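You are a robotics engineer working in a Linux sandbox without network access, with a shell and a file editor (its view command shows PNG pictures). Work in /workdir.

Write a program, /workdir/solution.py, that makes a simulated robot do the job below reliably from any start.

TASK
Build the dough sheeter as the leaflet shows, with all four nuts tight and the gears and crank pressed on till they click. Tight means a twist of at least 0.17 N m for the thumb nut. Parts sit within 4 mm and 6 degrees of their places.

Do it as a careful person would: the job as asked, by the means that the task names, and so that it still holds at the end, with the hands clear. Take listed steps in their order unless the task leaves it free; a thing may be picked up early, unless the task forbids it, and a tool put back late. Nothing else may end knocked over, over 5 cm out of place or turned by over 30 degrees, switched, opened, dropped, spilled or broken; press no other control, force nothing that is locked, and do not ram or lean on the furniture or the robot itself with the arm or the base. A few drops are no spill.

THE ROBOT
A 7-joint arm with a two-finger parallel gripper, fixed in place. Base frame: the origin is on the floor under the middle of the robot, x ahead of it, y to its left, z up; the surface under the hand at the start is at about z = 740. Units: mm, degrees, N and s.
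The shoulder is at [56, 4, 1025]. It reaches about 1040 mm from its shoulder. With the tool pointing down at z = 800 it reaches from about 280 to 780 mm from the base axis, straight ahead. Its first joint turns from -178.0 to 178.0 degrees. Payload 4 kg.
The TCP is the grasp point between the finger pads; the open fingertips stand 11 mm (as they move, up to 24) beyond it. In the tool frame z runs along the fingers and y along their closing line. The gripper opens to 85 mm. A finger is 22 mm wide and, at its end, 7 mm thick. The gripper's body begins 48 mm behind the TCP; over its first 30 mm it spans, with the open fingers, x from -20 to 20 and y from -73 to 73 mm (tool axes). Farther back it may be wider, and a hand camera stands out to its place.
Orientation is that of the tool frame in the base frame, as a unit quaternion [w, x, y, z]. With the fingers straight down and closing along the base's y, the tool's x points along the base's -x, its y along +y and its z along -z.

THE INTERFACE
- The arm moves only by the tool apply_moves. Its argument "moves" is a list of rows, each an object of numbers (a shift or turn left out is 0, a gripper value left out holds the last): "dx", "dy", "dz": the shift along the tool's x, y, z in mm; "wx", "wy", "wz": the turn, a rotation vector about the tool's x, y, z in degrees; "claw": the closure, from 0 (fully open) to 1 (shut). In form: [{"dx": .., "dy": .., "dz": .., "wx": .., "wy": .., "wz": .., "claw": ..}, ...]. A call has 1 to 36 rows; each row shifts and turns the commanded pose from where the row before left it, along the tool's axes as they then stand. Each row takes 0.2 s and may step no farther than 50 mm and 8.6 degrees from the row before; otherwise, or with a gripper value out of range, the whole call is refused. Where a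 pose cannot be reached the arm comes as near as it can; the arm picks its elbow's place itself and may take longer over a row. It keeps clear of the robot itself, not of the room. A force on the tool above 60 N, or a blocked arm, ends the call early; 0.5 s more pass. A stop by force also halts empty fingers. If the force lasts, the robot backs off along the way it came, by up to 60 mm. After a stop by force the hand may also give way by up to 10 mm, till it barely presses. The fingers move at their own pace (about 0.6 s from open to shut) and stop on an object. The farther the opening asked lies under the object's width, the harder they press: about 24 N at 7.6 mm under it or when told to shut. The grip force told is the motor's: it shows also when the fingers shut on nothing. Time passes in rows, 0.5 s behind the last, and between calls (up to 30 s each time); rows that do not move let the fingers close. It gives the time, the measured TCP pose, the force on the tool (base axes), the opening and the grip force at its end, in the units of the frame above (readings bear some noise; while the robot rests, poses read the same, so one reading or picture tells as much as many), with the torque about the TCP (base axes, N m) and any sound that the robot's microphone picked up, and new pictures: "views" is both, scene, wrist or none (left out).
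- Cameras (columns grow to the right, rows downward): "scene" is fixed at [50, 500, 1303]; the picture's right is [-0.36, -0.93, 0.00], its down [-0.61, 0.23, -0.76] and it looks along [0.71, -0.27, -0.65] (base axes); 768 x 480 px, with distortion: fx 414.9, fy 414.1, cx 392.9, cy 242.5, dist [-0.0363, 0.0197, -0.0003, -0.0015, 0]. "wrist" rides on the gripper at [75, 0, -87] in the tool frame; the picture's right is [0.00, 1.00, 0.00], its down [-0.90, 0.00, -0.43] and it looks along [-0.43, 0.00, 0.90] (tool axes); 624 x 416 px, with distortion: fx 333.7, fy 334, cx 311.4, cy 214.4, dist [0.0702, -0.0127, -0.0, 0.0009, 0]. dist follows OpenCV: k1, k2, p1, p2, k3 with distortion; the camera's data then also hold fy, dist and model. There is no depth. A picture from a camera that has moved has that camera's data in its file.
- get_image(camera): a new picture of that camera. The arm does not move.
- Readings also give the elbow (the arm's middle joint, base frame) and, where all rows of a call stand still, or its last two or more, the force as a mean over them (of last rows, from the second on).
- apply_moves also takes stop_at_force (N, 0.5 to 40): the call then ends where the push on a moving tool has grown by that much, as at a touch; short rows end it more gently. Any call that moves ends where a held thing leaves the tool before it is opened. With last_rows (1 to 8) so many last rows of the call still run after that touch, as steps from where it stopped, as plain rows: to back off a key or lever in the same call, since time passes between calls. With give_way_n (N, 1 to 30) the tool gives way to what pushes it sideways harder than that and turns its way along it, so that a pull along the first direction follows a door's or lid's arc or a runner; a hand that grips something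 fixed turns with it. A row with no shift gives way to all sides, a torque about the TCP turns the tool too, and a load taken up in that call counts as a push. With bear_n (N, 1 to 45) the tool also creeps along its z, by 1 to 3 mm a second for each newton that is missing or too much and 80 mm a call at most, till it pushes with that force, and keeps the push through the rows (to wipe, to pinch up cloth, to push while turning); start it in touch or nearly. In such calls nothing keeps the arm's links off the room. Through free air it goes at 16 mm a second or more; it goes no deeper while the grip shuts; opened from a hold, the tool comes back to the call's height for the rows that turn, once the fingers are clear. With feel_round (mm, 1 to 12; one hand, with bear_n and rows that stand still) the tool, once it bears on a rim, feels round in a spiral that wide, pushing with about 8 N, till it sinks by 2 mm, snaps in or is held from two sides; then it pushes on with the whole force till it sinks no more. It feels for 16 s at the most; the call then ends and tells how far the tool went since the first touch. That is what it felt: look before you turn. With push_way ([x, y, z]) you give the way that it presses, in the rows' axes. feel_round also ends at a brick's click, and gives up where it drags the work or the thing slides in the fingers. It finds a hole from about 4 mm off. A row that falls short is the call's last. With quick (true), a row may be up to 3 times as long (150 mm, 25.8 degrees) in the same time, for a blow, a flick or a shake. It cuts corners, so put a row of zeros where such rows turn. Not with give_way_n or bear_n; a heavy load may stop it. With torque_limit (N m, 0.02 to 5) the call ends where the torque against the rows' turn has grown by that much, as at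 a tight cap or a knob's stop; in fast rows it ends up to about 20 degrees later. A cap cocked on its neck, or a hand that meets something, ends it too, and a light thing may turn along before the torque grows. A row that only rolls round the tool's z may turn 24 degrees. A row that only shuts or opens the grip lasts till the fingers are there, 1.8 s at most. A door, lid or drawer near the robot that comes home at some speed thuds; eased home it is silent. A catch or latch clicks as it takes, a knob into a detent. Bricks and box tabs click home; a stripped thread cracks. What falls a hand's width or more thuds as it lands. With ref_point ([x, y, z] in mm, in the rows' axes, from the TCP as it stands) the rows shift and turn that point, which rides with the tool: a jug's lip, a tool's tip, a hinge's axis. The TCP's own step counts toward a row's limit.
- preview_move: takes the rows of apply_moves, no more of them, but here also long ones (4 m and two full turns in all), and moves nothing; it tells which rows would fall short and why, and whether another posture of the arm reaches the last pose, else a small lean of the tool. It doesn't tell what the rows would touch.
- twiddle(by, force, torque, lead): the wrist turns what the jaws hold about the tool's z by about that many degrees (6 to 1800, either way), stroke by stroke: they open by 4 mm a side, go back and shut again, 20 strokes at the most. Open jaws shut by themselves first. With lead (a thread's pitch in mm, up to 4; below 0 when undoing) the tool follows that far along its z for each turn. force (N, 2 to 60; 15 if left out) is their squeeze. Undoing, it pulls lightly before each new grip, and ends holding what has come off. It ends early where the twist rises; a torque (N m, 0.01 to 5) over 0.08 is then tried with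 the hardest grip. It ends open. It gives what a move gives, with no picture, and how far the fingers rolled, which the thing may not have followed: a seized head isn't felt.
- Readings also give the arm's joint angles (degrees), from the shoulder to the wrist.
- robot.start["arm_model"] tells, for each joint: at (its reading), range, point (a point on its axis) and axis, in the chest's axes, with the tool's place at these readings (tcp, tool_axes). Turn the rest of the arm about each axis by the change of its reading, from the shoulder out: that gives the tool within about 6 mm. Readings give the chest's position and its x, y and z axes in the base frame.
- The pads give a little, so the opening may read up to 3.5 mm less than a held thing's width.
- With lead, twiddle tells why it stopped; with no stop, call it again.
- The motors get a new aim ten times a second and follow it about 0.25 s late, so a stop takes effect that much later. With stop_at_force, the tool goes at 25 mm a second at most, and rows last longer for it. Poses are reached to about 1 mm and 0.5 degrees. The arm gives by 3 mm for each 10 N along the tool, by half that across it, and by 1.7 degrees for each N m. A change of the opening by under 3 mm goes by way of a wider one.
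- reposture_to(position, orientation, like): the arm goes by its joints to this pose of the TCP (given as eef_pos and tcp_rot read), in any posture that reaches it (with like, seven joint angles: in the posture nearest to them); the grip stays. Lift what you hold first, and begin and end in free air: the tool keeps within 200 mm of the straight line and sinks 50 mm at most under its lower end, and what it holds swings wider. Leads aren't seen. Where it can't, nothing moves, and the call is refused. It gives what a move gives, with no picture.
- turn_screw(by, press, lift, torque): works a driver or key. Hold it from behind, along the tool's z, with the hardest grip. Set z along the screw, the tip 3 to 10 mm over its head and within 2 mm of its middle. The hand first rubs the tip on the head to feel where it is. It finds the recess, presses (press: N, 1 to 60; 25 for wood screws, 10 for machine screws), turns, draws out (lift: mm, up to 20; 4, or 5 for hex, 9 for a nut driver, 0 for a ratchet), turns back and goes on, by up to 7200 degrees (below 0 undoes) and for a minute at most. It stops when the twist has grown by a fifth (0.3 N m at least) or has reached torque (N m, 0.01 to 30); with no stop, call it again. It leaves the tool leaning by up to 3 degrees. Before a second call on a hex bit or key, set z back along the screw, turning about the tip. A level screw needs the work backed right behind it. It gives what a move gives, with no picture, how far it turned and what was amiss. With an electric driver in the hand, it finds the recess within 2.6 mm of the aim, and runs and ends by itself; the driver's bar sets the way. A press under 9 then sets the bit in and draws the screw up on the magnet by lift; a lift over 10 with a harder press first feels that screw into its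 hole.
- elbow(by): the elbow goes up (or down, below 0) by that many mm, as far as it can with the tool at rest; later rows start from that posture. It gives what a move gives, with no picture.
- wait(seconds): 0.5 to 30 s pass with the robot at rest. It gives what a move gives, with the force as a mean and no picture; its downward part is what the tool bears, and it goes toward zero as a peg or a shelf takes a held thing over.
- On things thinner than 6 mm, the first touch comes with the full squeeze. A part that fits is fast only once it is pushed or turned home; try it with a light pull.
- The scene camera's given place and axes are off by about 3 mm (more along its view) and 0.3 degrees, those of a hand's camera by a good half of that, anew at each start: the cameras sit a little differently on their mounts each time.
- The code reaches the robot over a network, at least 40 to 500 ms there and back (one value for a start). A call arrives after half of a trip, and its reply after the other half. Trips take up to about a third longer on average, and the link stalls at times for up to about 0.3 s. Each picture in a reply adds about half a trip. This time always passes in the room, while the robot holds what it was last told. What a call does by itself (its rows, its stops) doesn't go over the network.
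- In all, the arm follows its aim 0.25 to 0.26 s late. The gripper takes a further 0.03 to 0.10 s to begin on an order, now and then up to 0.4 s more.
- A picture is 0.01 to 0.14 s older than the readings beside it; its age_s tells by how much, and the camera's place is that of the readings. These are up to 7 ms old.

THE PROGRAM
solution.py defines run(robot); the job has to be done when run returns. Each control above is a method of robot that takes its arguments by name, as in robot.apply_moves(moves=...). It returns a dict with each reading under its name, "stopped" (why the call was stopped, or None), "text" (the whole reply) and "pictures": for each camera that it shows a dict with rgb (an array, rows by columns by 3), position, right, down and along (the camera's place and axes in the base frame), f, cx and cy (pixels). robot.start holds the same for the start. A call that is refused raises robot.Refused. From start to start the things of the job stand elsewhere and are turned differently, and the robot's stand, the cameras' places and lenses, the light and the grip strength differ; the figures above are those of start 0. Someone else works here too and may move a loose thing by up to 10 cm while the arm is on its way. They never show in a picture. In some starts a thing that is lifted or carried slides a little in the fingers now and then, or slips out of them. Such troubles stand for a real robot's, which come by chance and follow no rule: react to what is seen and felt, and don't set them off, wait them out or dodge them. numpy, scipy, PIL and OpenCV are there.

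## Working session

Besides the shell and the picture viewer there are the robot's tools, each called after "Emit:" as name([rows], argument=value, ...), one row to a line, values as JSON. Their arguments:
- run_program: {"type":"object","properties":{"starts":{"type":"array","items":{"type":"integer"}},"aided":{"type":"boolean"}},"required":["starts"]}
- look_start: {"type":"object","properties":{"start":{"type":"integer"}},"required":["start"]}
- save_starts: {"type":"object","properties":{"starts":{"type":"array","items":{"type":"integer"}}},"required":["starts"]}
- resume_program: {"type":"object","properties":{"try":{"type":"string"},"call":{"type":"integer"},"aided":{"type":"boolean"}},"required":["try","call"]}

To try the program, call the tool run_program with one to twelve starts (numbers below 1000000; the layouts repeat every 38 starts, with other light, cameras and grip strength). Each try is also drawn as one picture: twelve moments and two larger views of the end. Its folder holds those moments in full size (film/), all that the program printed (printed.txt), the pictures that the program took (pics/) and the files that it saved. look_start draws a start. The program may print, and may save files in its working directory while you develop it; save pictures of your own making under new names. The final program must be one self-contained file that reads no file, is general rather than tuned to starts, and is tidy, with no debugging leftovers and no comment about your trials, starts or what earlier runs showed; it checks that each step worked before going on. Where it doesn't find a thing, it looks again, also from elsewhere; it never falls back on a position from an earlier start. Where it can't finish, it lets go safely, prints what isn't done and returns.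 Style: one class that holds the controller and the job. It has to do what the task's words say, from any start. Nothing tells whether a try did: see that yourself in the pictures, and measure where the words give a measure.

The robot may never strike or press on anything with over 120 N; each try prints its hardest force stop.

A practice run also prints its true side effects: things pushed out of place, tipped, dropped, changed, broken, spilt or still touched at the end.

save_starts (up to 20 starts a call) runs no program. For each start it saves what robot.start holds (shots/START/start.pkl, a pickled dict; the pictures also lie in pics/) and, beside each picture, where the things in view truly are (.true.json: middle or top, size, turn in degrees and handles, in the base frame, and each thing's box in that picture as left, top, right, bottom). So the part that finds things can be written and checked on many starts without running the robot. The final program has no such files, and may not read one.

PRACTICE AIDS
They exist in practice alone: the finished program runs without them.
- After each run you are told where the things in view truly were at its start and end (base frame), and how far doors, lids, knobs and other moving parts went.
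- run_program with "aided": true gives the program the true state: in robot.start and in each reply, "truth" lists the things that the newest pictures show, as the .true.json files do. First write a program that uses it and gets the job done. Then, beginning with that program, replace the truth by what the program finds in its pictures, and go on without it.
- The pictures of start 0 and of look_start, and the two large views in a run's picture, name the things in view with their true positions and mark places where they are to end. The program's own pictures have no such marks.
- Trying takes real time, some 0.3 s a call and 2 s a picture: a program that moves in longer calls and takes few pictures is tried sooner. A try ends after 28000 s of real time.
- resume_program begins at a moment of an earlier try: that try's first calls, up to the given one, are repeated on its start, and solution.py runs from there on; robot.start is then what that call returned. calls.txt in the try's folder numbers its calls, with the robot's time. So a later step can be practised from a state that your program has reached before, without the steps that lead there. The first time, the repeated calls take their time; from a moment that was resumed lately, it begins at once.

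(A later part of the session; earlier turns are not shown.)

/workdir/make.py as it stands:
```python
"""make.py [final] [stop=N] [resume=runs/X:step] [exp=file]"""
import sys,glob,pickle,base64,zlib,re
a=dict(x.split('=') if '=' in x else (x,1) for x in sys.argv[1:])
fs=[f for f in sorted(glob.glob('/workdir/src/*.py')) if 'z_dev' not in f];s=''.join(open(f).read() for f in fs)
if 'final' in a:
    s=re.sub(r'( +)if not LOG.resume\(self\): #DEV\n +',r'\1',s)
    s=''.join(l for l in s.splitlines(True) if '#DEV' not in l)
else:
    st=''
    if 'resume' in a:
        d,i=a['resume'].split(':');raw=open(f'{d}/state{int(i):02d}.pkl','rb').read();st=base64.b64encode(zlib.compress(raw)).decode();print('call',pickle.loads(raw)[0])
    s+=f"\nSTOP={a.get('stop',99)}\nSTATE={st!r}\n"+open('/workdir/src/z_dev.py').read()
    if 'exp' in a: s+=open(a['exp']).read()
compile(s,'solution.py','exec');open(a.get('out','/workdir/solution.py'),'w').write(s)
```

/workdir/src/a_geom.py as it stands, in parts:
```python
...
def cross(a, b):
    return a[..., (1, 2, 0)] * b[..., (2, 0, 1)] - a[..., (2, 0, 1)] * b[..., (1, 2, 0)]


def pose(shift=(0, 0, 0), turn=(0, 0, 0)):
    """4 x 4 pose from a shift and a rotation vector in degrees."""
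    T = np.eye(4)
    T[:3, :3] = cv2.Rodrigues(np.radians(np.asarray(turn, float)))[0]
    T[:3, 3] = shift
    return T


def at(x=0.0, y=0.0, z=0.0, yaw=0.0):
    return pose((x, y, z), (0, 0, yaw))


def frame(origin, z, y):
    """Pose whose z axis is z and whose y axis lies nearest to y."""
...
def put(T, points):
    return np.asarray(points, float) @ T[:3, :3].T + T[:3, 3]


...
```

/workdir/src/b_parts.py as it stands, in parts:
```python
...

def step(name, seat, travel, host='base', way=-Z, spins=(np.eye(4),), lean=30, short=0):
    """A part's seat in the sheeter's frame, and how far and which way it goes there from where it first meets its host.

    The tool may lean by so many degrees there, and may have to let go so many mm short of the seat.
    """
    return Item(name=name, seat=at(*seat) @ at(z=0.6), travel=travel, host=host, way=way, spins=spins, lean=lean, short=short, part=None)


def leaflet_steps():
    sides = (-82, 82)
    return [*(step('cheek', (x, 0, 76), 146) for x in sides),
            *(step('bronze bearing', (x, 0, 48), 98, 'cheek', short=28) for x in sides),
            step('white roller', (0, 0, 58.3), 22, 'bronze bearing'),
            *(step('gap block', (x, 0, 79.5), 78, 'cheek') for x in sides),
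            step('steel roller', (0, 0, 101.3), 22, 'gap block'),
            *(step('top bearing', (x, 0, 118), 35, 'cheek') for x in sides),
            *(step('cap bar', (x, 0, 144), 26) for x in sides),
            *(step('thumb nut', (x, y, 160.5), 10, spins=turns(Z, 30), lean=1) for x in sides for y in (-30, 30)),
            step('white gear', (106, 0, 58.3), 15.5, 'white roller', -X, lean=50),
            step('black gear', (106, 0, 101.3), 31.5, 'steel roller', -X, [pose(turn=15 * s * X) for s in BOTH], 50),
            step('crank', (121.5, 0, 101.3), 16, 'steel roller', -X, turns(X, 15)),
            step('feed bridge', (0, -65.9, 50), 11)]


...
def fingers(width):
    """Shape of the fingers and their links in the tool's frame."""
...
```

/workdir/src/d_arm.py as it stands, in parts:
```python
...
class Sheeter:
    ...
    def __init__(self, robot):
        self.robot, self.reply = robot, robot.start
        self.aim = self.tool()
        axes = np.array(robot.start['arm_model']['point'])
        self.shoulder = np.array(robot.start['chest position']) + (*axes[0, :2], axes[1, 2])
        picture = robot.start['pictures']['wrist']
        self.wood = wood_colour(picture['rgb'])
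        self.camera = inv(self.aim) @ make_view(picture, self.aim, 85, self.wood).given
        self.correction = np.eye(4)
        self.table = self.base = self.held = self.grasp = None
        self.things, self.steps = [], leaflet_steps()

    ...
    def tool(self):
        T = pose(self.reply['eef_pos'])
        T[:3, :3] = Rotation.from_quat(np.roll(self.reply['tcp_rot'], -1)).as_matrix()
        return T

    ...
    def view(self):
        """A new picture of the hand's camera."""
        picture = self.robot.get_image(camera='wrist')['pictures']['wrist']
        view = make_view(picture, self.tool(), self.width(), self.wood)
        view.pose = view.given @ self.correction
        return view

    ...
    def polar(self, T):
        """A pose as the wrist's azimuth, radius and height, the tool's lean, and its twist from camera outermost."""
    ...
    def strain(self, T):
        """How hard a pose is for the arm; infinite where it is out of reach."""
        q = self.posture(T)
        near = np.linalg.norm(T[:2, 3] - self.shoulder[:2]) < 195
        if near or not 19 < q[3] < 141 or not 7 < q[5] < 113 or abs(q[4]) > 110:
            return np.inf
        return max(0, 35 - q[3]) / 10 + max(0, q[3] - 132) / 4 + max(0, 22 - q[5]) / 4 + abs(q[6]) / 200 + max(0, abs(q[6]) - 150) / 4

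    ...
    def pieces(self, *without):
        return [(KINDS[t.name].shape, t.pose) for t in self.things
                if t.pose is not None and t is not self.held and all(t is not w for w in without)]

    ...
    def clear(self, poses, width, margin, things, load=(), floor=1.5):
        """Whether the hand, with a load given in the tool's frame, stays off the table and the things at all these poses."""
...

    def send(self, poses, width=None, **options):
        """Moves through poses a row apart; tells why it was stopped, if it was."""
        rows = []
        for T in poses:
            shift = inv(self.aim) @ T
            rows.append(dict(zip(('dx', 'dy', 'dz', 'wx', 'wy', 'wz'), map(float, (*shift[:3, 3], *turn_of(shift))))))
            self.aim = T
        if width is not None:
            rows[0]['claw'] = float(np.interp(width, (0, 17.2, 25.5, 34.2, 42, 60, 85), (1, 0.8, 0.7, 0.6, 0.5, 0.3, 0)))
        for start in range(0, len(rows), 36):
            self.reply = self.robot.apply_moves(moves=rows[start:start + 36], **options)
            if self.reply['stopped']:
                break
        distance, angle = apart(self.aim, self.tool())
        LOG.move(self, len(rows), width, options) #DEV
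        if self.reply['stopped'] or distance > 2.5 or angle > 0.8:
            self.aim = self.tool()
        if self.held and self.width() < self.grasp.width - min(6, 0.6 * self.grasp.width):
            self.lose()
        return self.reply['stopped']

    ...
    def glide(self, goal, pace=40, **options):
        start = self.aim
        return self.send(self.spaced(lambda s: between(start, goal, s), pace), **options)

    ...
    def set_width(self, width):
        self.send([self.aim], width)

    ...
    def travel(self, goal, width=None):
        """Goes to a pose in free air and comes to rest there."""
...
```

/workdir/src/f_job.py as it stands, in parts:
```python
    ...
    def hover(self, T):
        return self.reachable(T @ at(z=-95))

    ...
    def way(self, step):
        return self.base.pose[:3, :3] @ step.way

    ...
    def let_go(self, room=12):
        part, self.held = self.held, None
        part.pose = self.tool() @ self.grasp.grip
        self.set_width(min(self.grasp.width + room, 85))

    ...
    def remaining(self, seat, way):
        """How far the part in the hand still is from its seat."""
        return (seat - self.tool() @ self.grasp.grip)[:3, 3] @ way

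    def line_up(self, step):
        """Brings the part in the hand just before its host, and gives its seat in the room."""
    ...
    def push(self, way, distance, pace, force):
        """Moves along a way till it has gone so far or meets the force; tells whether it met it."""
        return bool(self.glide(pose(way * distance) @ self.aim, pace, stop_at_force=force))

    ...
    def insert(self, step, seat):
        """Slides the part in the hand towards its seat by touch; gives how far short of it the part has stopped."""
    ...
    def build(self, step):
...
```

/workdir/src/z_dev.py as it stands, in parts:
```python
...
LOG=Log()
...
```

```bash
cd /workdir && cat src/f_job.py src/z_dev.py
```

```text
    # Choosing a grip

    def hover(self, T):
        return self.reachable(T @ at(z=-95))

    def can_take(self, part, T, grip, place=None):
        """The opening with which the hand can come down to a grip on a part, at its place or another; None if it cannot."""
        own, others = [(KINDS[part.name].shape, part.pose if place is None else place)], self.pieces(part)
        if not self.clear([T], grip.width, 2, others) or not self.clear([self.hover(T)], 85, 8, others + own):
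            return None
        for room in (16, 9):
            if self.clear([T, T @ at(z=-20), T @ at(z=-45)], grip.width + room, 3, others) and self.clear([T], grip.width + room, 1, own):
                return min(grip.width + room, 85)
        return None

    def can_mount(self, step, seat, grip):
        """How far short of the seat the hand has to let go with this grip; None if it cannot mount the part so."""
        built, way = [(KINDS[t.name].shape, t.pose) for t in self.things if t.seated or t.name in ('leaflet', 'rack')], self.way(step)
        for short in range(0, step.short + 1, 2):
            poses = [pose(-way * back) @ seat @ grip.pose for back in (short, short + 12, step.travel + 15)]
            if self.clear(poses[:2], grip.width + 7, 1.5, built) and self.clear(poses[2:], grip.width, 3, built, [(KINDS[step.name].shape, inv(grip.pose))]):
                return short
        return None

    def way(self, step):
        return self.base.pose[:3, :3] @ step.way

    def effort(self, T, lean):
        """Cost of holding the tool in a pose; infinite if it leans farther than allowed."""
        angle = np.degrees(np.arccos(np.clip(-T[2, 2], -1, 1)))
        return np.inf if angle > lean + 0.5 else angle / 10 + self.strain(T)

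    def takings(self, part):
        """For each grip on a part, the ways to take it as (cost, the part's pose under its symmetry)."""
        kind = KINDS[part.name]
        alike = np.array([part.pose @ S for S in kind.same])
        for grip in kind.grips:
            steep = alike[(alike @ grip.pose)[:, 2, 2] < -0.6]
            ways = sorted(((self.effort(T @ grip.pose, 50), T) for T in steep), key=lambda w: w[0])
            if ways and ways[0][0] < np.inf:
                yield grip, [w for w in ways if w[0] < np.inf]

    def plan(self, part, step):
        """The easiest grip with which a part can be both taken and mounted."""
        seats, options = np.array([self.base.pose @ step.seat @ S for S in step.spins]), []
        for grip, ways in self.takings(part):
            for i in np.flatnonzero((seats @ grip.pose)[:, 2, 2] < -0.6):
                T = seats[i] @ grip.pose
                cost = 1.5 * self.effort(T, step.lean) + self.strain(pose(-self.way(step) * (step.travel + 20)) @ T)
                options += [(grip.cost + cost + c, grip, U, i) for c, U in ways if cost < np.inf]
        shorts, openings = {}, {}
        for cost, grip, U, i in sorted(options, key=lambda o: o[0]):
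            if (id(grip), i) not in shorts:
                shorts[id(grip), i] = self.can_mount(step, seats[i], grip)
            if shorts[id(grip), i] is not None:
                if (id(grip), id(U)) not in openings:
                    openings[id(grip), id(U)] = self.can_take(part, U @ grip.pose, grip)
                if openings[id(grip), id(U)]:
                    return Item(pose=grip.pose, width=grip.width, opening=openings[id(grip), id(U)], same=inv(part.pose) @ U,
                                spin=step.spins[i], short=shorts[id(grip), i], cost=cost)
        return None

    def free_spots(self, part):
        """Open places on the table within easy reach, the best first."""
        free = vacant(self.table, self.pieces(part))
        room = 4 * cv2.distanceTransform(free, cv2.DIST_L2, 5) - KINDS[part.name].shape.radius
        radius = np.linalg.norm(FLOOR[..., :2] - self.shoulder[:2], axis=2)
        merit = np.minimum(room, 70) - np.maximum(abs(radius - 480), 100) / 2 - np.linalg.norm(FLOOR - part.pose[:3, 3], axis=2) / 25
        merit[room < 12] = -np.inf
        for _ in range(3):
            if merit.max() > -np.inf:
                spot = FLOOR.reshape(-1, 3)[merit.argmax()]
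                merit[np.linalg.norm(FLOOR - spot, axis=2) < 80] = -np.inf
                yield spot

    def plan_shift(self, part):
        """A grip and a place to set a part down so that it stands upright within easy reach, or comes nearer to that."""
        kind, spots = KINDS[part.name], list(self.free_spots(part))
        for rest in kind.rests:
            options = [(grip.cost + cost - 6 * (rest @ grip.pose)[2, 2], grip, U) for grip, ways in self.takings(part)
                       if (rest @ grip.pose)[2, 2] < -0.6 for cost, U in ways]
            for _, grip, U in sorted(options, key=lambda o: o[0]):
                opening = self.can_take(part, U @ grip.pose, grip)
                place = opening and self.plan_place(part, grip, rest, spots)
                if place is not None:
                    return Item(pose=grip.pose, width=grip.width, opening=opening, same=inv(part.pose) @ U, place=place)
        return None

    def plan_place(self, part, grip, rest, spots):
        for spot in spots:
            places = [at(*spot, yaw) @ rest for yaw in range(0, 360, 20)]
            for place in sorted(places, key=lambda T: self.strain(T @ grip.pose))[:6]:
                if self.strain(place @ grip.pose) < np.inf and self.can_take(part, place @ grip.pose, grip, place):
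                    return place
        return None

    # Taking and setting down

    def take(self, part, choose):
        """Looks at a part from close above, grips it as `choose` plans, and lifts it."""
        for _ in range(3):
            grasp = choose()
            if grasp is None:
                raise RuntimeError(f'no grip on the {part.name}')
            before = part.pose
            self.travel(self.hover(part.pose @ grasp.same @ grasp.pose), 85)
            view = self.view()
            seen = self.find_again(part, [view])
            LOG.picture('take', view, [(KINDS[part.name].shape, part.pose)], self.pieces(part)) #DEV
            if not seen:
                self.forget(part)
                raise RuntimeError(f'the {part.name} is not where it was')
            if apart(before, part.pose)[0] < 3 and self.can_take(part, part.pose @ grasp.same @ grasp.pose, grasp):
                break
        part.pose = part.pose @ grasp.same
        goal, shape = part.pose @ grasp.pose, KINDS[part.name].shape
        LOG('grasp', part.name, self.polar(goal), 'opening', grasp.opening, grasp.pose[:3, 3]) #DEV
        above = np.clip(fingertip(grasp.width) - put(inv(grasp.pose), shape.skin)[:, 2].min() + 8, 20, 45)
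        self.glide(goal @ at(z=-above), 25, width=grasp.opening)
        self.settle(goal @ at(z=-above), 1.5)
        if self.glide(goal, 5, stop_at_force=10):
            self.glide(self.hover(goal), 25)
            raise RuntimeError(f'something is in the way at the {part.name}')
        self.set_width(0)
        if not -4.5 < self.width() - grasp.width < 2.5 or self.width() < 1:
            self.set_width(grasp.opening)
            self.glide(self.hover(goal), 25)
            raise RuntimeError(f'the fingers missed the {part.name}')
        grasp.grip = inv(self.tool()) @ part.pose
        grasp.grip[1, 3] = inv(grasp.pose)[1, 3]
        self.held, self.grasp = part, grasp
        self.glide(self.reachable(at(z=45) @ self.aim), 20)

    def let_go(self, room=12):
        part, self.held = self.held, None
        part.pose = self.tool() @ self.grasp.grip
        self.set_width(min(self.grasp.width + room, 85))

    def set_down(self, place):
        goal = place @ inv(self.grasp.grip)
        self.travel(self.reachable(at(z=40) @ goal))
        self.glide(at(z=8) @ goal, 20)
        self.glide(at(z=-3) @ goal, 1.5, stop_at_force=3)
        part = self.held
        self.let_go()
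        part.pose = place
        self.glide(self.hover(self.aim), 20)

    # Mounting

    def find_in_hand(self, view):
        """Measures how the part sits between the fingers."""
        shape, tool = KINDS[self.held.name].shape, self.tool()
        T, pivot = tool @ self.grasp.grip, tool @ at(z=12)
        near = fit([view], [(shape, T)], self.pieces(), pivot, (1, 0.5, 0.15, 0.1, 0.15, 0.3), (5, 3, 2, 2))
        wide = fit([view], [(shape, T)], self.pieces(), pivot, (5, 0.5, 5, 1, 6, 1), (16, 12, 8, 6, 4, 3, 2, 2))
        for m, found, seen in (near, wide): LOG('in hand', (inv(pivot) @ m @ pivot)[:3, 3], turn_of(inv(pivot) @ m @ pivot), f'found {found:.2f} of {seen:.0f}') #DEV
        motion = (wide if wide[1] > near[1] + 0.1 else near)[0]
        LOG.picture('hand', view, [(shape, motion @ T)] + [(KINDS[t.name].shape, t.pose) for t in self.things if t.seated], []) #DEV
        self.grasp.grip = inv(tool) @ motion @ T

    def host_of(self, step):
        seat = put(self.base.pose, step.seat[:3, 3])
        return min((t for t in self.things if t.seated and t.name == step.host), key=lambda t: np.linalg.norm(t.pose[:3, 3] - seat))

    def locate_seat(self, step, view):
        """The part's seat in the room, as the part that receives it really sits."""
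        if not self.find_base([view]):
            raise RuntimeError('the base is not where it was')
        host, seat = self.host_of(step), self.base.pose @ step.seat
        mouth = seat[:3, 3] + self.way(step) * ((KINDS[step.name].shape.skin @ step.way).max() - step.travel)
        motion, found, seen = fit([view], [(KINDS[host.name].shape, host.pose)], self.surroundings(host), pose(mouth),
                                  (0.7, 0.7, 0.4 if step.way[0] else 0.02, 0.02, 0.02, 0.3), (3, 2, 2), 45)
        LOG('host', host.name, (inv(seat) @ motion @ seat)[:3, 3], turn_of(motion), f'found {found:.2f} of {seen:.0f}') #DEV
        return motion @ seat @ self.grasp.spin

    def remaining(self, seat, way):
        """How far the part in the hand still is from its seat."""
        return (seat - self.tool() @ self.grasp.grip)[:3, 3] @ way

    def line_up(self, step):
        """Brings the part in the hand just before its host, and gives its seat in the room."""
        way, seat = self.way(step), self.base.pose @ step.seat @ self.grasp.spin
        self.travel(pose(-way * (step.travel + 16)) @ seat @ inv(self.grasp.grip))
        view = self.view()
        self.find_in_hand(view)
        seat = self.locate_seat(step, view)
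        goal = pose(-way * (step.travel + 3)) @ seat @ inv(self.grasp.grip)
        self.glide(goal, 10)
        self.settle(goal)
        return seat

    def push(self, way, distance, pace, force):
        """Moves along a way till it has gone so far or meets the force; tells whether it met it."""
        return bool(self.glide(pose(way * distance) @ self.aim, pace, stop_at_force=force))

    def feel(self, way, force):
        self.send([self.aim] * 3, bear_n=force, feel_round=3, push_way=(way @ self.aim[:3, :3]).tolist())

    def insert(self, step, seat):
        """Slides the part in the hand towards its seat by touch; gives how far short of it the part has stopped."""
        way = self.way(step)
        if self.push(way, 10, 1.5, 7) and self.remaining(seat, way) > step.travel - 4.5:
            self.feel(way, 8)
        LOG('entered', self.remaining(seat, way) - step.travel) #DEV
        rest = self.remaining(seat, way) - self.grasp.short
        if rest > 9:
            self.push(way, rest - 5, 5, 10)
        for _ in range(3):
            rest = self.remaining(seat, way)
            self.push(way, rest + 4, 1.5, 7)
            if self.remaining(seat, way) < 2 or self.remaining(seat, way) > rest - 0.7:
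                break
        LOG('seated', self.remaining(seat, way), (inv(seat) @ self.tool() @ self.grasp.grip)[:3, 3]) #DEV
        return self.remaining(seat, way)

    def tighten(self, step, seat):
        k = [s for s in self.steps if s.name == step.name and s.part]
        for _ in range(12 if len(k) % 2 else 5):
            if len(k) % 2:
                self.set_width(33)
                turn = 150 - self.reply['joint angles'][6]
                start = self.aim
                self.send([start @ at(yaw=-turn * s) for s in np.linspace(0, 1, int(abs(turn) / 23) + 2)[1:]])
            self.reply = self.robot.twiddle(by=300 if len(k) % 2 else 1800, force=15, torque=0.25, lead=1)
            self.aim = self.tool()
            LOG.move(self, 0, None, {}) #DEV
            if self.reply['stopped']:
                break

    def mount(self, step):
        part, way = self.held, self.way(step)
        seat = self.line_up(step)
        self.insert(step, seat)
        if step.name == 'thumb nut':
            self.tighten(step, seat)
        if step.way[0]:
            for force in (10, 14, 18):
                self.push(way, 10, 1, force)
                LOG('pressed', self.remaining(seat, way)) #DEV
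                if 'click' in self.reply['text']:
                    break
        self.let_go(7)
        part.pose, part.seated, step.part = seat, True, part
        self.glide(self.hover(self.aim), 20)
        self.set_width(85)
        view = self.view()
        self.find_base([view])
        motion, found, seen = fit([view], [(KINDS[part.name].shape, part.pose)], self.pieces(part), part.pose, (2, 2, 2, 2, 2, 2))
        shift = inv(part.pose) @ motion @ part.pose
        LOG('check', part.name, shift[:3, 3], turn_of(shift), f'found {found:.2f} of {seen:.0f}') #DEV
        LOG.picture('check', view, [(KINDS[part.name].shape, motion @ part.pose)], self.pieces(part)) #DEV

    def build(self, step):
        for _ in range(5):
            try:
                loose = [t for t in self.things if t.name == step.name and not t.seated]
                if not loose:
                    self.search()
                    continue
                part = min(loose, key=lambda t: np.linalg.norm(t.pose[:3, 3] - put(self.base.pose, step.seat[:3, 3])))
                if self.plan(part, step):
                    self.take(part, lambda: self.plan(part, step))
                    self.mount(step)
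                    return
                self.take(part, lambda: self.plan_shift(part))
                self.set_down(self.grasp.place)
            except RuntimeError as trouble:
                LOG('TROUBLE', trouble) #DEV
                if self.held: raise
        raise RuntimeError(f'the {step.name} could not be mounted')

    def run(self):
        if not LOG.resume(self): #DEV
            self.survey()
        for i, step in enumerate(self.steps):
            LOG.save(self, i) #DEV
            if not step.part:
                self.build(step)


def run(robot):
    Sheeter(robot).run()


import pickle, time, traceback, base64, zlib
from PIL import Image
np.set_printoptions(suppress=True, precision=2, linewidth=200)
class Log:
    def __init__(s): s.f=None;s.calls=0;s.n=0;s.t0=time.time();s.me=None;s.said=[];s.i=-1
    def __call__(s,*a):
        if s.f is None: s.f=open('log.txt','w')
        print(f"[{s.calls} {s.me.reply['time'] if s.me else 0:.0f}s {time.time()-s.t0:.0f}r]",*[x.replace('\n',' | ') if isinstance(x,str) else x for x in a],file=s.f,flush=True)
        if a[0]=='TROUBLE': s.said.append(f'{s.i}:{a[1]}')
    def move(s,me,n,width,o):
        r=me.reply;e=me.tool();known=('time','eef_pos','tcp_rot','force','mean force','moment','gripper_width','finger_force','joint angles','elbow','joints allow','chest')
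        extra=' | '.join(l for l in r['text'].split('\n') if not l.startswith(known))
        extra=extra.replace('the force on the tool changed by as much as was asked','FORCE').replace("the commanded pose now lies on the row's line, as far along as the tool got",'')
        o=' '.join(f'{k[:4]}={v}' for k,v in o.items() if k!='push_way')
        s('   mv',n,'' if width is None else f'w{width:.0f}',o or '',e[:3,3].round(1),'e',(e-me.aim)[:3,3].round(1),f'{apart(e,me.aim)[1]:.1f}','F',r['force'],'M',r['moment'],'w',r['gripper_width'],'q',[round(r['joint angles'][i]) for i in(2,3,4,5,6)],extra)
    def picture(s,tag,v,pieces,others):
        im=cv2.resize(np.uint8(v.rgb),None,fx=1.5,fy=1.5,interpolation=cv2.INTER_CUBIC)
        P,_=edges_of(v,list(pieces),list(others))
        for p in (project(v,put(inv(v.pose),P))+.5)*1.5-.5: cv2.circle(im,(int(p[0]*16),int(p[1]*16)),12,(0,255,0),-1,cv2.LINE_AA,4)
        Image.fromarray(im).save(f'v{s.calls:03d}_{s.i:02d}_{tag}.jpg',quality=88)
    def save(s,me,i):
        s.i=i
        if me.steps[i].part: return
        s('STEP',i,me.steps[i].name)
        pickle.dump((s.calls,{k:v for k,v in vars(me).items() if k not in('robot','reply','steps')},[t.part for t in me.steps]),open(f'state{i:02d}.pkl','wb'))
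        if i>=STOP: raise SystemExit
    def resume(s,me):
        if not STATE: return False
        s.calls,d,parts=pickle.loads(zlib.decompress(base64.b64decode(STATE)));vars(me).update(d)
        for t,p in zip(me.steps,parts): t.part=p
        return True
LOG=Log()
class Counted:
    def __init__(s,r): s.r=r;s.start=r.start;s.Refused=r.Refused
    def __getattr__(s,k):
        f=getattr(s.r,k)
        def g(**kw):
            o=f(**kw);LOG.calls+=1
            return o
        return g
def run(robot):
    if STATE and 'wrist' not in (robot.start.get('pictures') or {}) or STATE and 'arm_model' not in robot.start:
        me=Sheeter.__new__(Sheeter);me.robot=Counted(robot);me.reply=robot.start;me.steps=leaflet_steps()
    else: me=Sheeter(Counted(robot))
    LOG.me=me
    try:
        if 'experiment' in globals(): LOG.resume(me);experiment(me)
        else: me.run()
    except SystemExit: pass
    except Exception: LOG(traceback.format_exc());print(traceback.format_exc()[-500:])
    print('step',LOG.i,'real',round(time.time()-LOG.t0),'; '.join(LOG.said)[-600:])
```

```bash
cd /workdir && cat dev.py tmp/vs.py tmp/sum.py tmp/plan.py; ls runs | tail -20
```

```text
import numpy as np, cv2, json, pickle, glob, time, sys, os
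from PIL import Image
np.set_printoptions(suppress=True,precision=2,linewidth=170)
for _f in sorted(glob.glob('/workdir/src/[0abc]_*.py')): exec(compile(open(_f).read(),_f,'exec'))
def loadpic(f):
    c=json.load(open(f[:-3]+'json'));c['rgb']=np.array(Image.open(f).convert('RGB'));return c
def sheet(ims,cols,path='/workdir/tmp/a.png'):
    ims=list(ims)
    while len(ims)%cols: ims.append(np.zeros_like(ims[0]))
    Image.fromarray(np.vstack([np.hstack(ims[i:i+cols]) for i in range(0,len(ims),cols)])).save(path)
def runviews(d,sel=slice(None),width=85):
    fs=sorted(glob.glob(f'{d}/pics/*wrist.png'));c0=loadpic(fs[0]);wood=wood_colour(c0['rgb']);v0=make_view(c0,np.eye(4),85,wood)
    st=pickle.load(open(f"/workdir/shots/{int(d.split('start')[-1])}/start.pkl",'rb'));T0=np.eye(4);T0[:3,:3]=Rotation.from_quat(np.roll(st['tcp_rot'],-1)).as_matrix();T0[:3,3]=st['eef_pos']
    M=inv(v0.given)@T0;out=[]
    for f in fs[sel]:
        c=loadpic(f);g=make_view(c,np.eye(4),85,wood).given;out.append(make_view(c,g@M,width,wood))
    return out
def draw(v,pieces,others=(),scale=1,col=(0,255,0),im=None):
    if im is None: im=cv2.resize(np.uint8(v.rgb),None,fx=scale,fy=scale,interpolation=cv2.INTER_CUBIC)
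    if pieces:
        P,_=edges_of(v,list(pieces),list(others))
        for p in (project(v,put(inv(v.pose),P))+.5)*scale-.5: cv2.circle(im,(int(p[0]*16),int(p[1]*16)),10,col,-1,cv2.LINE_AA,4)
    return im
def yaw_of(T): return np.degrees(np.arctan2(T[1,0],T[0,0]))
def closeup(v,pieces,others=(),size=360,half=None,col=(0,255,0),centre=None):
    sh,T=pieces[0];q=put(inv(v.pose)@T,sh.middle) if centre is None else put(inv(v.pose),centre);m=project(v,q);s=size/(2*(half or sh.radius*1.25)*v.K[0,0]/q[2])
    M=np.array([[s,0,size/2-s*m[0]],[0,s,size/2-s*m[1]]]);im=cv2.warpAffine(np.uint8(v.rgb),M,(size,size),flags=cv2.INTER_CUBIC)
    P,_=edges_of(v,list(pieces),list(others))
    for p in project(v,put(inv(v.pose),P))*s+M[:,2]: cv2.circle(im,(int(p[0]*16),int(p[1]*16)),14,col,-1,cv2.LINE_AA,4)
    return im
def state(d,i):
    c,v,parts=pickle.load(open(f'{d}/state{i:02d}.pkl','rb'));return Item(**v)
def callview(d,call,st,width=85):
    n=sum(1 for l in open(f'{d}/calls.txt') if 'get_image' in l and int(l.split()[0])<=call)
    f=sorted(glob.glob(f'{d}/pics/*wrist.png'));c=loadpic(f[len(f)-sum('get_image' in l for l in open(f'{d}/calls.txt'))+n-1])
    g=make_view(c,np.eye(4),85,st.wood).given;v=make_view(c,g@inv(st.camera),width,st.wood);v.pose=v.given@st.correction;return v
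import sys,numpy as np,cv2
from PIL import Image
fs=sys.argv[1:];ims=[np.array(Image.open(f).convert('RGB')) for f in fs]
cols=2 if len(ims)<=4 else 3
w=900 if cols==2 else 640
ims=[cv2.putText(cv2.resize(i,(w,w*2//3),interpolation=cv2.INTER_AREA),f.split('start')[-1],(5,18),0,.6,(255,255,0),2) for i,f in zip(ims,fs)]
while len(ims)%cols: ims.append(ims[0]*0)
Image.fromarray(np.vstack([np.hstack(ims[i:i+cols]) for i in range(0,len(ims),cols)])).save('/workdir/tmp/a.png')
import sys,re,glob
for d in sys.argv[1:]:
    print('==',d);row=''
    for l in open(d+'/log.txt'):
        m=re.match(r'\[(\d+) (\d+)s (\d+)r\] +(.*)',l)
        if not m: continue
        t=re.sub(r' +',' ',m[4]).replace('[ ','[').replace(' ]',']')
        t=re.sub(r'(-?\d+\.\d\d+)(e-?\d+)?',lambda k:f'{float(k[0]):.2f}'.replace('0.','.',1) if abs(float(k[0]))<1 else f'{float(k[0]):.1f}',t)
        if t.startswith('STEP'):
            if row: print(row)
            row=f'{m[1]} {t[5:13]}:'
        elif t.startswith(('in hand','entered','seated','pressed','TROUBLE','check','host')): row+=' |'+t.replace('in hand','H').replace('found ','f').replace('entered','E').replace('seated','S').replace(' of ','/')
        elif 'feel=' in t: row+=' FEEL'
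        if 'sound' in t: row+=' '+t[t.index('sound'):][:30]
    print(row)
import subprocess;subprocess.run('python3 make.py out=tmp/sol.py',shell=True)
exec(open('/workdir/dev.py').read());exec(compile(open('tmp/sol.py').read(),'tmp/sol.py','exec'))
def fake(s):
    st=pickle.load(open(f'shots/{s}/start.pkl','rb'));me=Sheeter(Item(start=st));got=pickle.load(open(f'tmp/got{s}.pkl','rb'))
    me.things=[Item(name=n,pose=T,seated=n=='base') for n,T,_ in got];me.base=[t for t in me.things if t.name=='base'][0];me.table=table_top(runviews(f'runs/009_start{s}',slice(1,12)));return me
if __name__=='__main__':
  for s in map(int,sys.argv[1:]):
    me=fake(s);print('START',s,me.base.pose[:2,3],yaw_of(me.base.pose))
    for st in me.steps:
        loose=[t for t in me.things if t.name==st.name and not t.seated]
        if not loose: continue
        p=min(loose,key=lambda t:np.linalg.norm(t.pose[:3,3]-put(me.base.pose,st.seat[:3,3])));t0=time.time();g=me.plan(p,st);note=''
        if g is None:
            g=me.plan_shift(p)
            if g is None: note='NO SHIFT'
            else: note=f'shift from {me.polar(p.pose@g.same@g.pose).round()} to {g.place[:2,3]}';p.pose=g.place;g=me.plan(p,st)
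        seat=me.base.pose@st.seat
        if g: seat=seat@g.spin;print(f'{st.name:15s}',f'c{g.cost:.1f} o{g.opening:.0f} s{g.short}',g.pose[:3,3].round(),me.polar(p.pose@g.same@g.pose)[[1,3,4,5]].round(),me.polar(seat@g.pose)[[1,3,4,5]].round(),f'{time.time()-t0:.1f}s',note)
        else: print(st.name,'NO PLAN',note,f'{time.time()-t0:.1f}s')
        p.pose=seat;p.seated=True
009_start11
009_start12
009_start13
009_start14
009_start2
009_start26
009_start29
009_start31
009_start35
009_start4
009_start5
010_start8
011_start26
012_start8
013_start8
014_start8
015_start0
015_start13
015_start4
015_start8
```

View /workdir/start0/pics/000_scene.png

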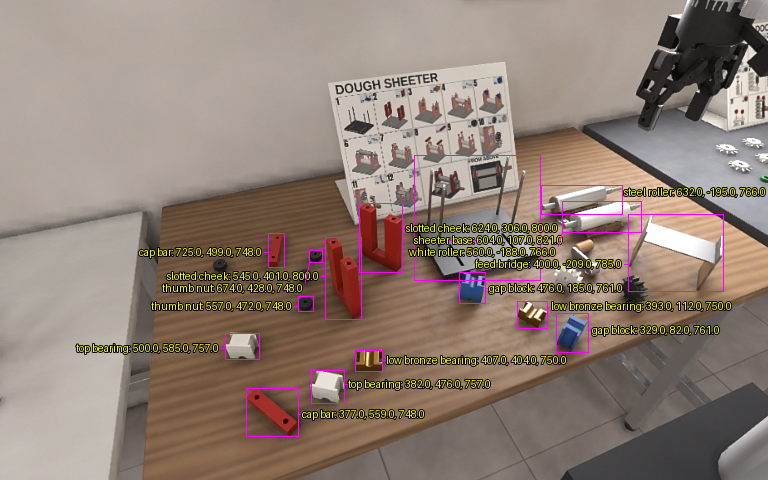

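```bash
cd /workdir && python3 - <<'E'
import re
p='src/b_parts.py';s=open(p).read()
s=s.replace("lean=30, short=0):","lean=30, short=0, gap=16):").replace("lean=lean, short=short, part=None)","lean=lean, short=short, gap=gap, part=None)")
s=s.replace("'white roller', -X, lean=50)","'white roller', -X, lean=50, gap=30)")
open(p,'w').write(s)
p='src/f_job.py';s=open(p).read()
s=s.replace("(step.travel + 16)","(step.travel + step.gap)").replace("step.travel + 15)","step.travel + step.gap)").replace("(step.travel + 20)","(step.travel + step.gap)")
s=s.replace('''        if step.way[0]:
            for force in (10, 14, 18):
                self.push(way, 10, 1, force)
                LOG('pressed', self.remaining(seat, way)) #DEV
                if 'click' in self.reply['text']:
                    break
        self.let_go(7)
        part.pose, part.seated, step.part = seat, True, part
        self.glide(self.hover(self.aim), 20)
''','''        if step.way[0]:
            for force in (5, 9, 13, 17):
                if self.clicks > clicks:
                    break
                self.push(way, 10, 1, force)
                LOG('pressed', self.remaining(seat, way)) #DEV
            self.view()
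        self.let_go(7)
        part.pose, part.seated, step.part = seat, True, part
        self.glide(self.hover(self.aim), 20)
        if step.way[0] and self.clicks == clicks:
            self.set_width(85)
            self.view()
            self.press(put(seat, (14.7, 0, 0)) if step.name == 'crank' else put(seat, (7.5, 0, 0)) + 11 * cross(Z, way), way)
''')
s=s.replace('''        seat = self.line_up(step)
        self.insert(step, seat)
''','''        seat = self.line_up(step)
        clicks = self.clicks
        self.insert(step, seat)
''')
s=s.replace('''    def mount(self, step):''','''    def press(self, point, way):
        tips, options, clicks = fingers(0).skin, [], self.clicks
        for lean, turn, twist in product((35, 50, 65), (0, -30, 30), (0, 180, 90, -90)):
            axis = put(at(yaw=turn), way) * np.sin(np.radians(lean)) - Z * np.cos(np.radians(lean))
            T = frame((0, 0, 0), axis, cross(Z, way)) @ at(yaw=twist)
            ahead = put(T, tips[tips[:, 2] > 19])
            T[:3, 3] = point - ahead[ahead @ way > (ahead @ way).max() - 1].mean(0)
            options.append((self.strain(T) + abs(turn) / 30 + abs(lean - 50) / 30, T))
        for cost, T in sorted(options, key=lambda o: o[0]):
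            if cost < np.inf and self.clear([pose(-way * back) @ T for back in (4, 22)], 0, 2.5, self.pieces()):
                break
        LOG('press', cost, self.polar(T))
        self.travel(pose(-way * 22) @ T, 0)
        self.view()
        for force in (5, 8, 11, 14, 18, 22):
            self.push(way, 30 if force == 5 else 12, 2, force)
            LOG('finger', (T - self.tool())[:3, 3] @ way)
            if self.clicks > clicks:
                break
        self.view()
        self.glide(pose(-way * 22) @ T, 10)
        self.glide(self.hover(self.aim), 20)

    def mount(self, step):''')
s=s.replace("            if not step.part:\n                self.build(step)","            if step.name in SKIP: continue #DEV\n            if not step.part:\n                self.build(step)")
open(p,'w').write(s)
p='src/d_arm.py';s=open(p).read()
s=s.replace("""**options)
            if self.reply['stopped']:
                break
""","""**options)
            self.clicks += 'click' in self.reply['text']
            if self.reply['stopped']:
                break
""").replace("        self.correction = np.eye(4)\n","        self.correction, self.clicks = np.eye(4), 0\n")
open(p,'w').write(s)
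p='make.py';s=open(p).read()
s=s.replace('''STATE={st!r}\\n"''','''STATE={st!r}\\nSKIP={a.get('skip','').replace('_',' ').split(',')!r}\\n"''')
open(p,'w').write(s)
E
grep -h -o "sound[^|]*" runs/015_start*/log.txt | sort | uniq -c; grep -c click runs/015_start*/log.txt; grep -m3 -i "click" runs/015_start8/log.txt; python3 make.py skip=thumb_nut; export OMP_NUM_THREADS=1; python3 tmp/plan.py 0 2 4 5 11 12 13 14 26 31 35 2>&1 | grep -E "START|gear|crank|bridge"
```

```text
runs/015_start0/log.txt:0
runs/015_start13/log.txt:0
runs/015_start4/log.txt:0
runs/015_start8/log.txt:0
START 0 [629.9  102.01] -93.6765862421451
white gear      c5.1 o65 s0 [ 3.  0. 17.] [405.   8.   6. -53.] [563.  10.   0. -88.] 1.6s 
black gear      c5.5 o65 s0 [ 2.  0. 13.] [332.   9.   4. -68.] [480.  11. -14. -86.] 1.6s 
crank           c1.5 o37 s0 [29. 58. 18.] [450.  -0.  -0. -76.] [620.  -0.   0. -89.] 0.7s 
feed bridge     c0.2 o20 s0 [60.  0. 56.] [381.   0.   0. -14.] [502.  -0.   0.  -9.] 0.6s 
START 2 [478.83 -53.33] 4.269401993133212
white gear      c4.2 o65 s0 [ 3.  0. 17.] [423.   9.   5. -61.] [583.  -1.  10.   8.] 1.7s 
black gear      c4.6 o65 s0 [ 2.  0. 13.] [542.   4.   9. -24.] [576. -15.  10.  -1.] 1.5s 
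crank           c0.2 o37 s0 [29. 58. 18.] [516.   0.  -0. -40.] [565.   0.   0.   3.] 0.6s 
feed bridge     c1.1 o20 s0 [-60.   0.  56.] [544.   0.  -0. -53.] [384.   0.   0. -67.] 0.8s 
START 4 [543.4   -4.95] 89.75139934813218
white gear      c5.5 o65 s0 [ 5.  0. 10.] [ 411.   -7.    7. -136.] [ 510.   -9.    3. -108.] 1.7s 
black gear      c5.1 o65 s0 [ 2.  0. 13.] [339.   7.   7. -45.] [432. -15. -10.  67.] 1.8s 
crank           c1.3 o37 s0 [29. 58. 18.] [401.   0.   0. -87.] [450.   0.   0.  71.] 0.7s 
feed bridge     c0.1 o20 s0 [-60.   0.  56.] [422.  -0.   0.   7.] [553.   0.   0.   7.] 0.7s 
START 5 [526.     2.67] 2.115835910939138
white gear      c4.1 o65 s0 [ 3.  0. 17.] [319.   8.   6. -53.] [629.  -0.  10.   1.] 1.5s 
black gear      c4.7 o65 s0 [ 2.  0. 13.] [470.   6.   8. -37.] [631. -14.  12.  -7.] 1.6s 
crank           c0.4 o37 s0 [29. 58. 18.] [477.  -0.  -0. -78.] [618.   0.   0.  -4.] 0.5s 
feed bridge     c1.3 o20 s0 [-60.   0.  56.] [558.  -0.  -0.  67.] [414.   0.   0. -79.] 0.5s 
START 11 [490.04  55.44] 176.682082757299
white gear NO PLAN shift from [-35. 304.  40.  15.  14. -47.] to [ 520. -168.] 4.6s
black gear      c6.5 o65 s0 [ 2.  0. 13.] [347. -10.  -1. -83.] [310. -18.  -1. -30.] 1.3s 
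crank           c2.1 o37 s0 [29. 58. 18.] [384.  -0.  -0.  98.] [277.  -0.   0.  -5.] 0.5s 
feed bridge     c1.1 o20 s0 [60.  0. 56.] [397.  -0.  -0.  39.] [394.  -0.   0.  68.] 0.4s 
START 12 [375.64  34.5 ] -68.26238673532964
white gear      c5.8 o65 s0 [ 3.  0. 17.] [279.   6.   8. -38.] [393.   8.   6. -51.] 1.4s 
black gear      c4.6 o65 s0 [ 2.  0. 13.] [334.   0.  10.  -3.] [333.  18.  -2. -41.] 1.2s 
crank           c1.1 o37 s0 [29. 58. 18.] [393.  -0.  -0. -73.] [433.   0.  -0. -57.] 0.5s 
feed bridge     c1.1 o20 s0 [60.  0. 56.] [585.  -0.  -0.  75.] [280.   0.  -0.  31.] 0.4s 
START 13 [410.75 238.28] 39.3892479205324
white gear      c4.2 o65 s0 [ 3.  0. 17.] [465.   9.   3. -72.] [586.  -1.  10.   4.] 1.4s 
black gear      c6.9 o65 s0 [ 4.  0. 12.] [487. -20.  -2.  95.] [640. -13.  21.  -6.] 2.1s 
crank           c0.3 o37 s0 [29. 58. 18.] [535.  -0.  -0. -47.] [573.   0.  -0.  -2.] 0.4s 
feed bridge     c1.3 o20 s0 [-60.   0.  56.] [678.  -0.  -0.  67.] [377.   0.  -0. -74.] 0.5s 
START 14 [486.71  42.67] 158.35760878600402
white gear      c11.3 o65 s0 [ 3.  0. 17.] [301.   8.   6. -53.] [294.  -7.  -7. 138.] 1.8s 
black gear      c5.9 o65 s0 [ 2.  0. 13.] [327.   9.   5. -61.] [355. -17.   5. 129.] 1.7s 
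crank           c3.1 o37 s0 [29. 58. 18.] [406.  -0.   0. 128.] [269.  -0.   0. -31.] 0.7s 
feed bridge     c1.0 o20 s0 [60.  0. 56.] [412.  -0.  -0.  80.] [415.  -0.   0.  51.] 0.6s 
START 26 [593.84  89.03] -10.026336956035566
white gear NO PLAN shift from [ -6. 347.  59.  -0.  -0.  69.] to [ 528. -220.] 5.2s
black gear NO PLAN shift from [-32. 409.  59.   0.   0. -25.] to [ 432. -208.] 6.5s
crank           c4.3 o37 s0 [29. 58. 18.] [496.  -0.  -0. -83.] [678.  15.  -3. -13.] 0.5s 
feed bridge     c1.2 o20 s0 [-60.   0.  56.] [493.   0.  -0.  44.] [465.  -0.  -0.  76.] 0.7s 
START 31 [514.68 206.45] -131.4209643230684
white gear      c6.3 o65 s0 [ 3.  0. 17.] [466.   4.   9. -22.] [ 357.    6.   -8. -145.] 1.3s 
black gear      c5.6 o65 s0 [ 2.  0. 13.] [427.  -9.  -5. -60.] [410.  18.   3.  43.] 1.8s 
crank           c1.1 o37 s0 [29. 58. 18.] [548.  -0.   0. 123.] [403.   0.   0.  41.] 0.6s 
feed bridge     c1.2 o20 s0 [60.  0. 56.] [664.   0.  -0.  66.] [419.   0.   0. -71.] 0.7s 
START 35 [554.16 154.75] -41.663113423666616
white gear      c4.7 o65 s0 [ 3.  0. 17.] [532.   8.   5. -58.] [618.   7.   7. -46.] 1.6s 
black gear      c4.9 o65 s0 [ 2.  0. 13.] [594.   7.   7. -43.] [561.  18.  -2. -39.] 1.6s 
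crank           c0.8 o37 s0 [29. 58. 18.] [613.  -0.  -0. -30.] [653.   0.   0. -50.] 0.6s 
feed bridge     c1.4 o20 s0 [-60.   0.  56.] [707.  -0.  -0.  -3.] [431.   0.   0.  29.] 0.6s 
```

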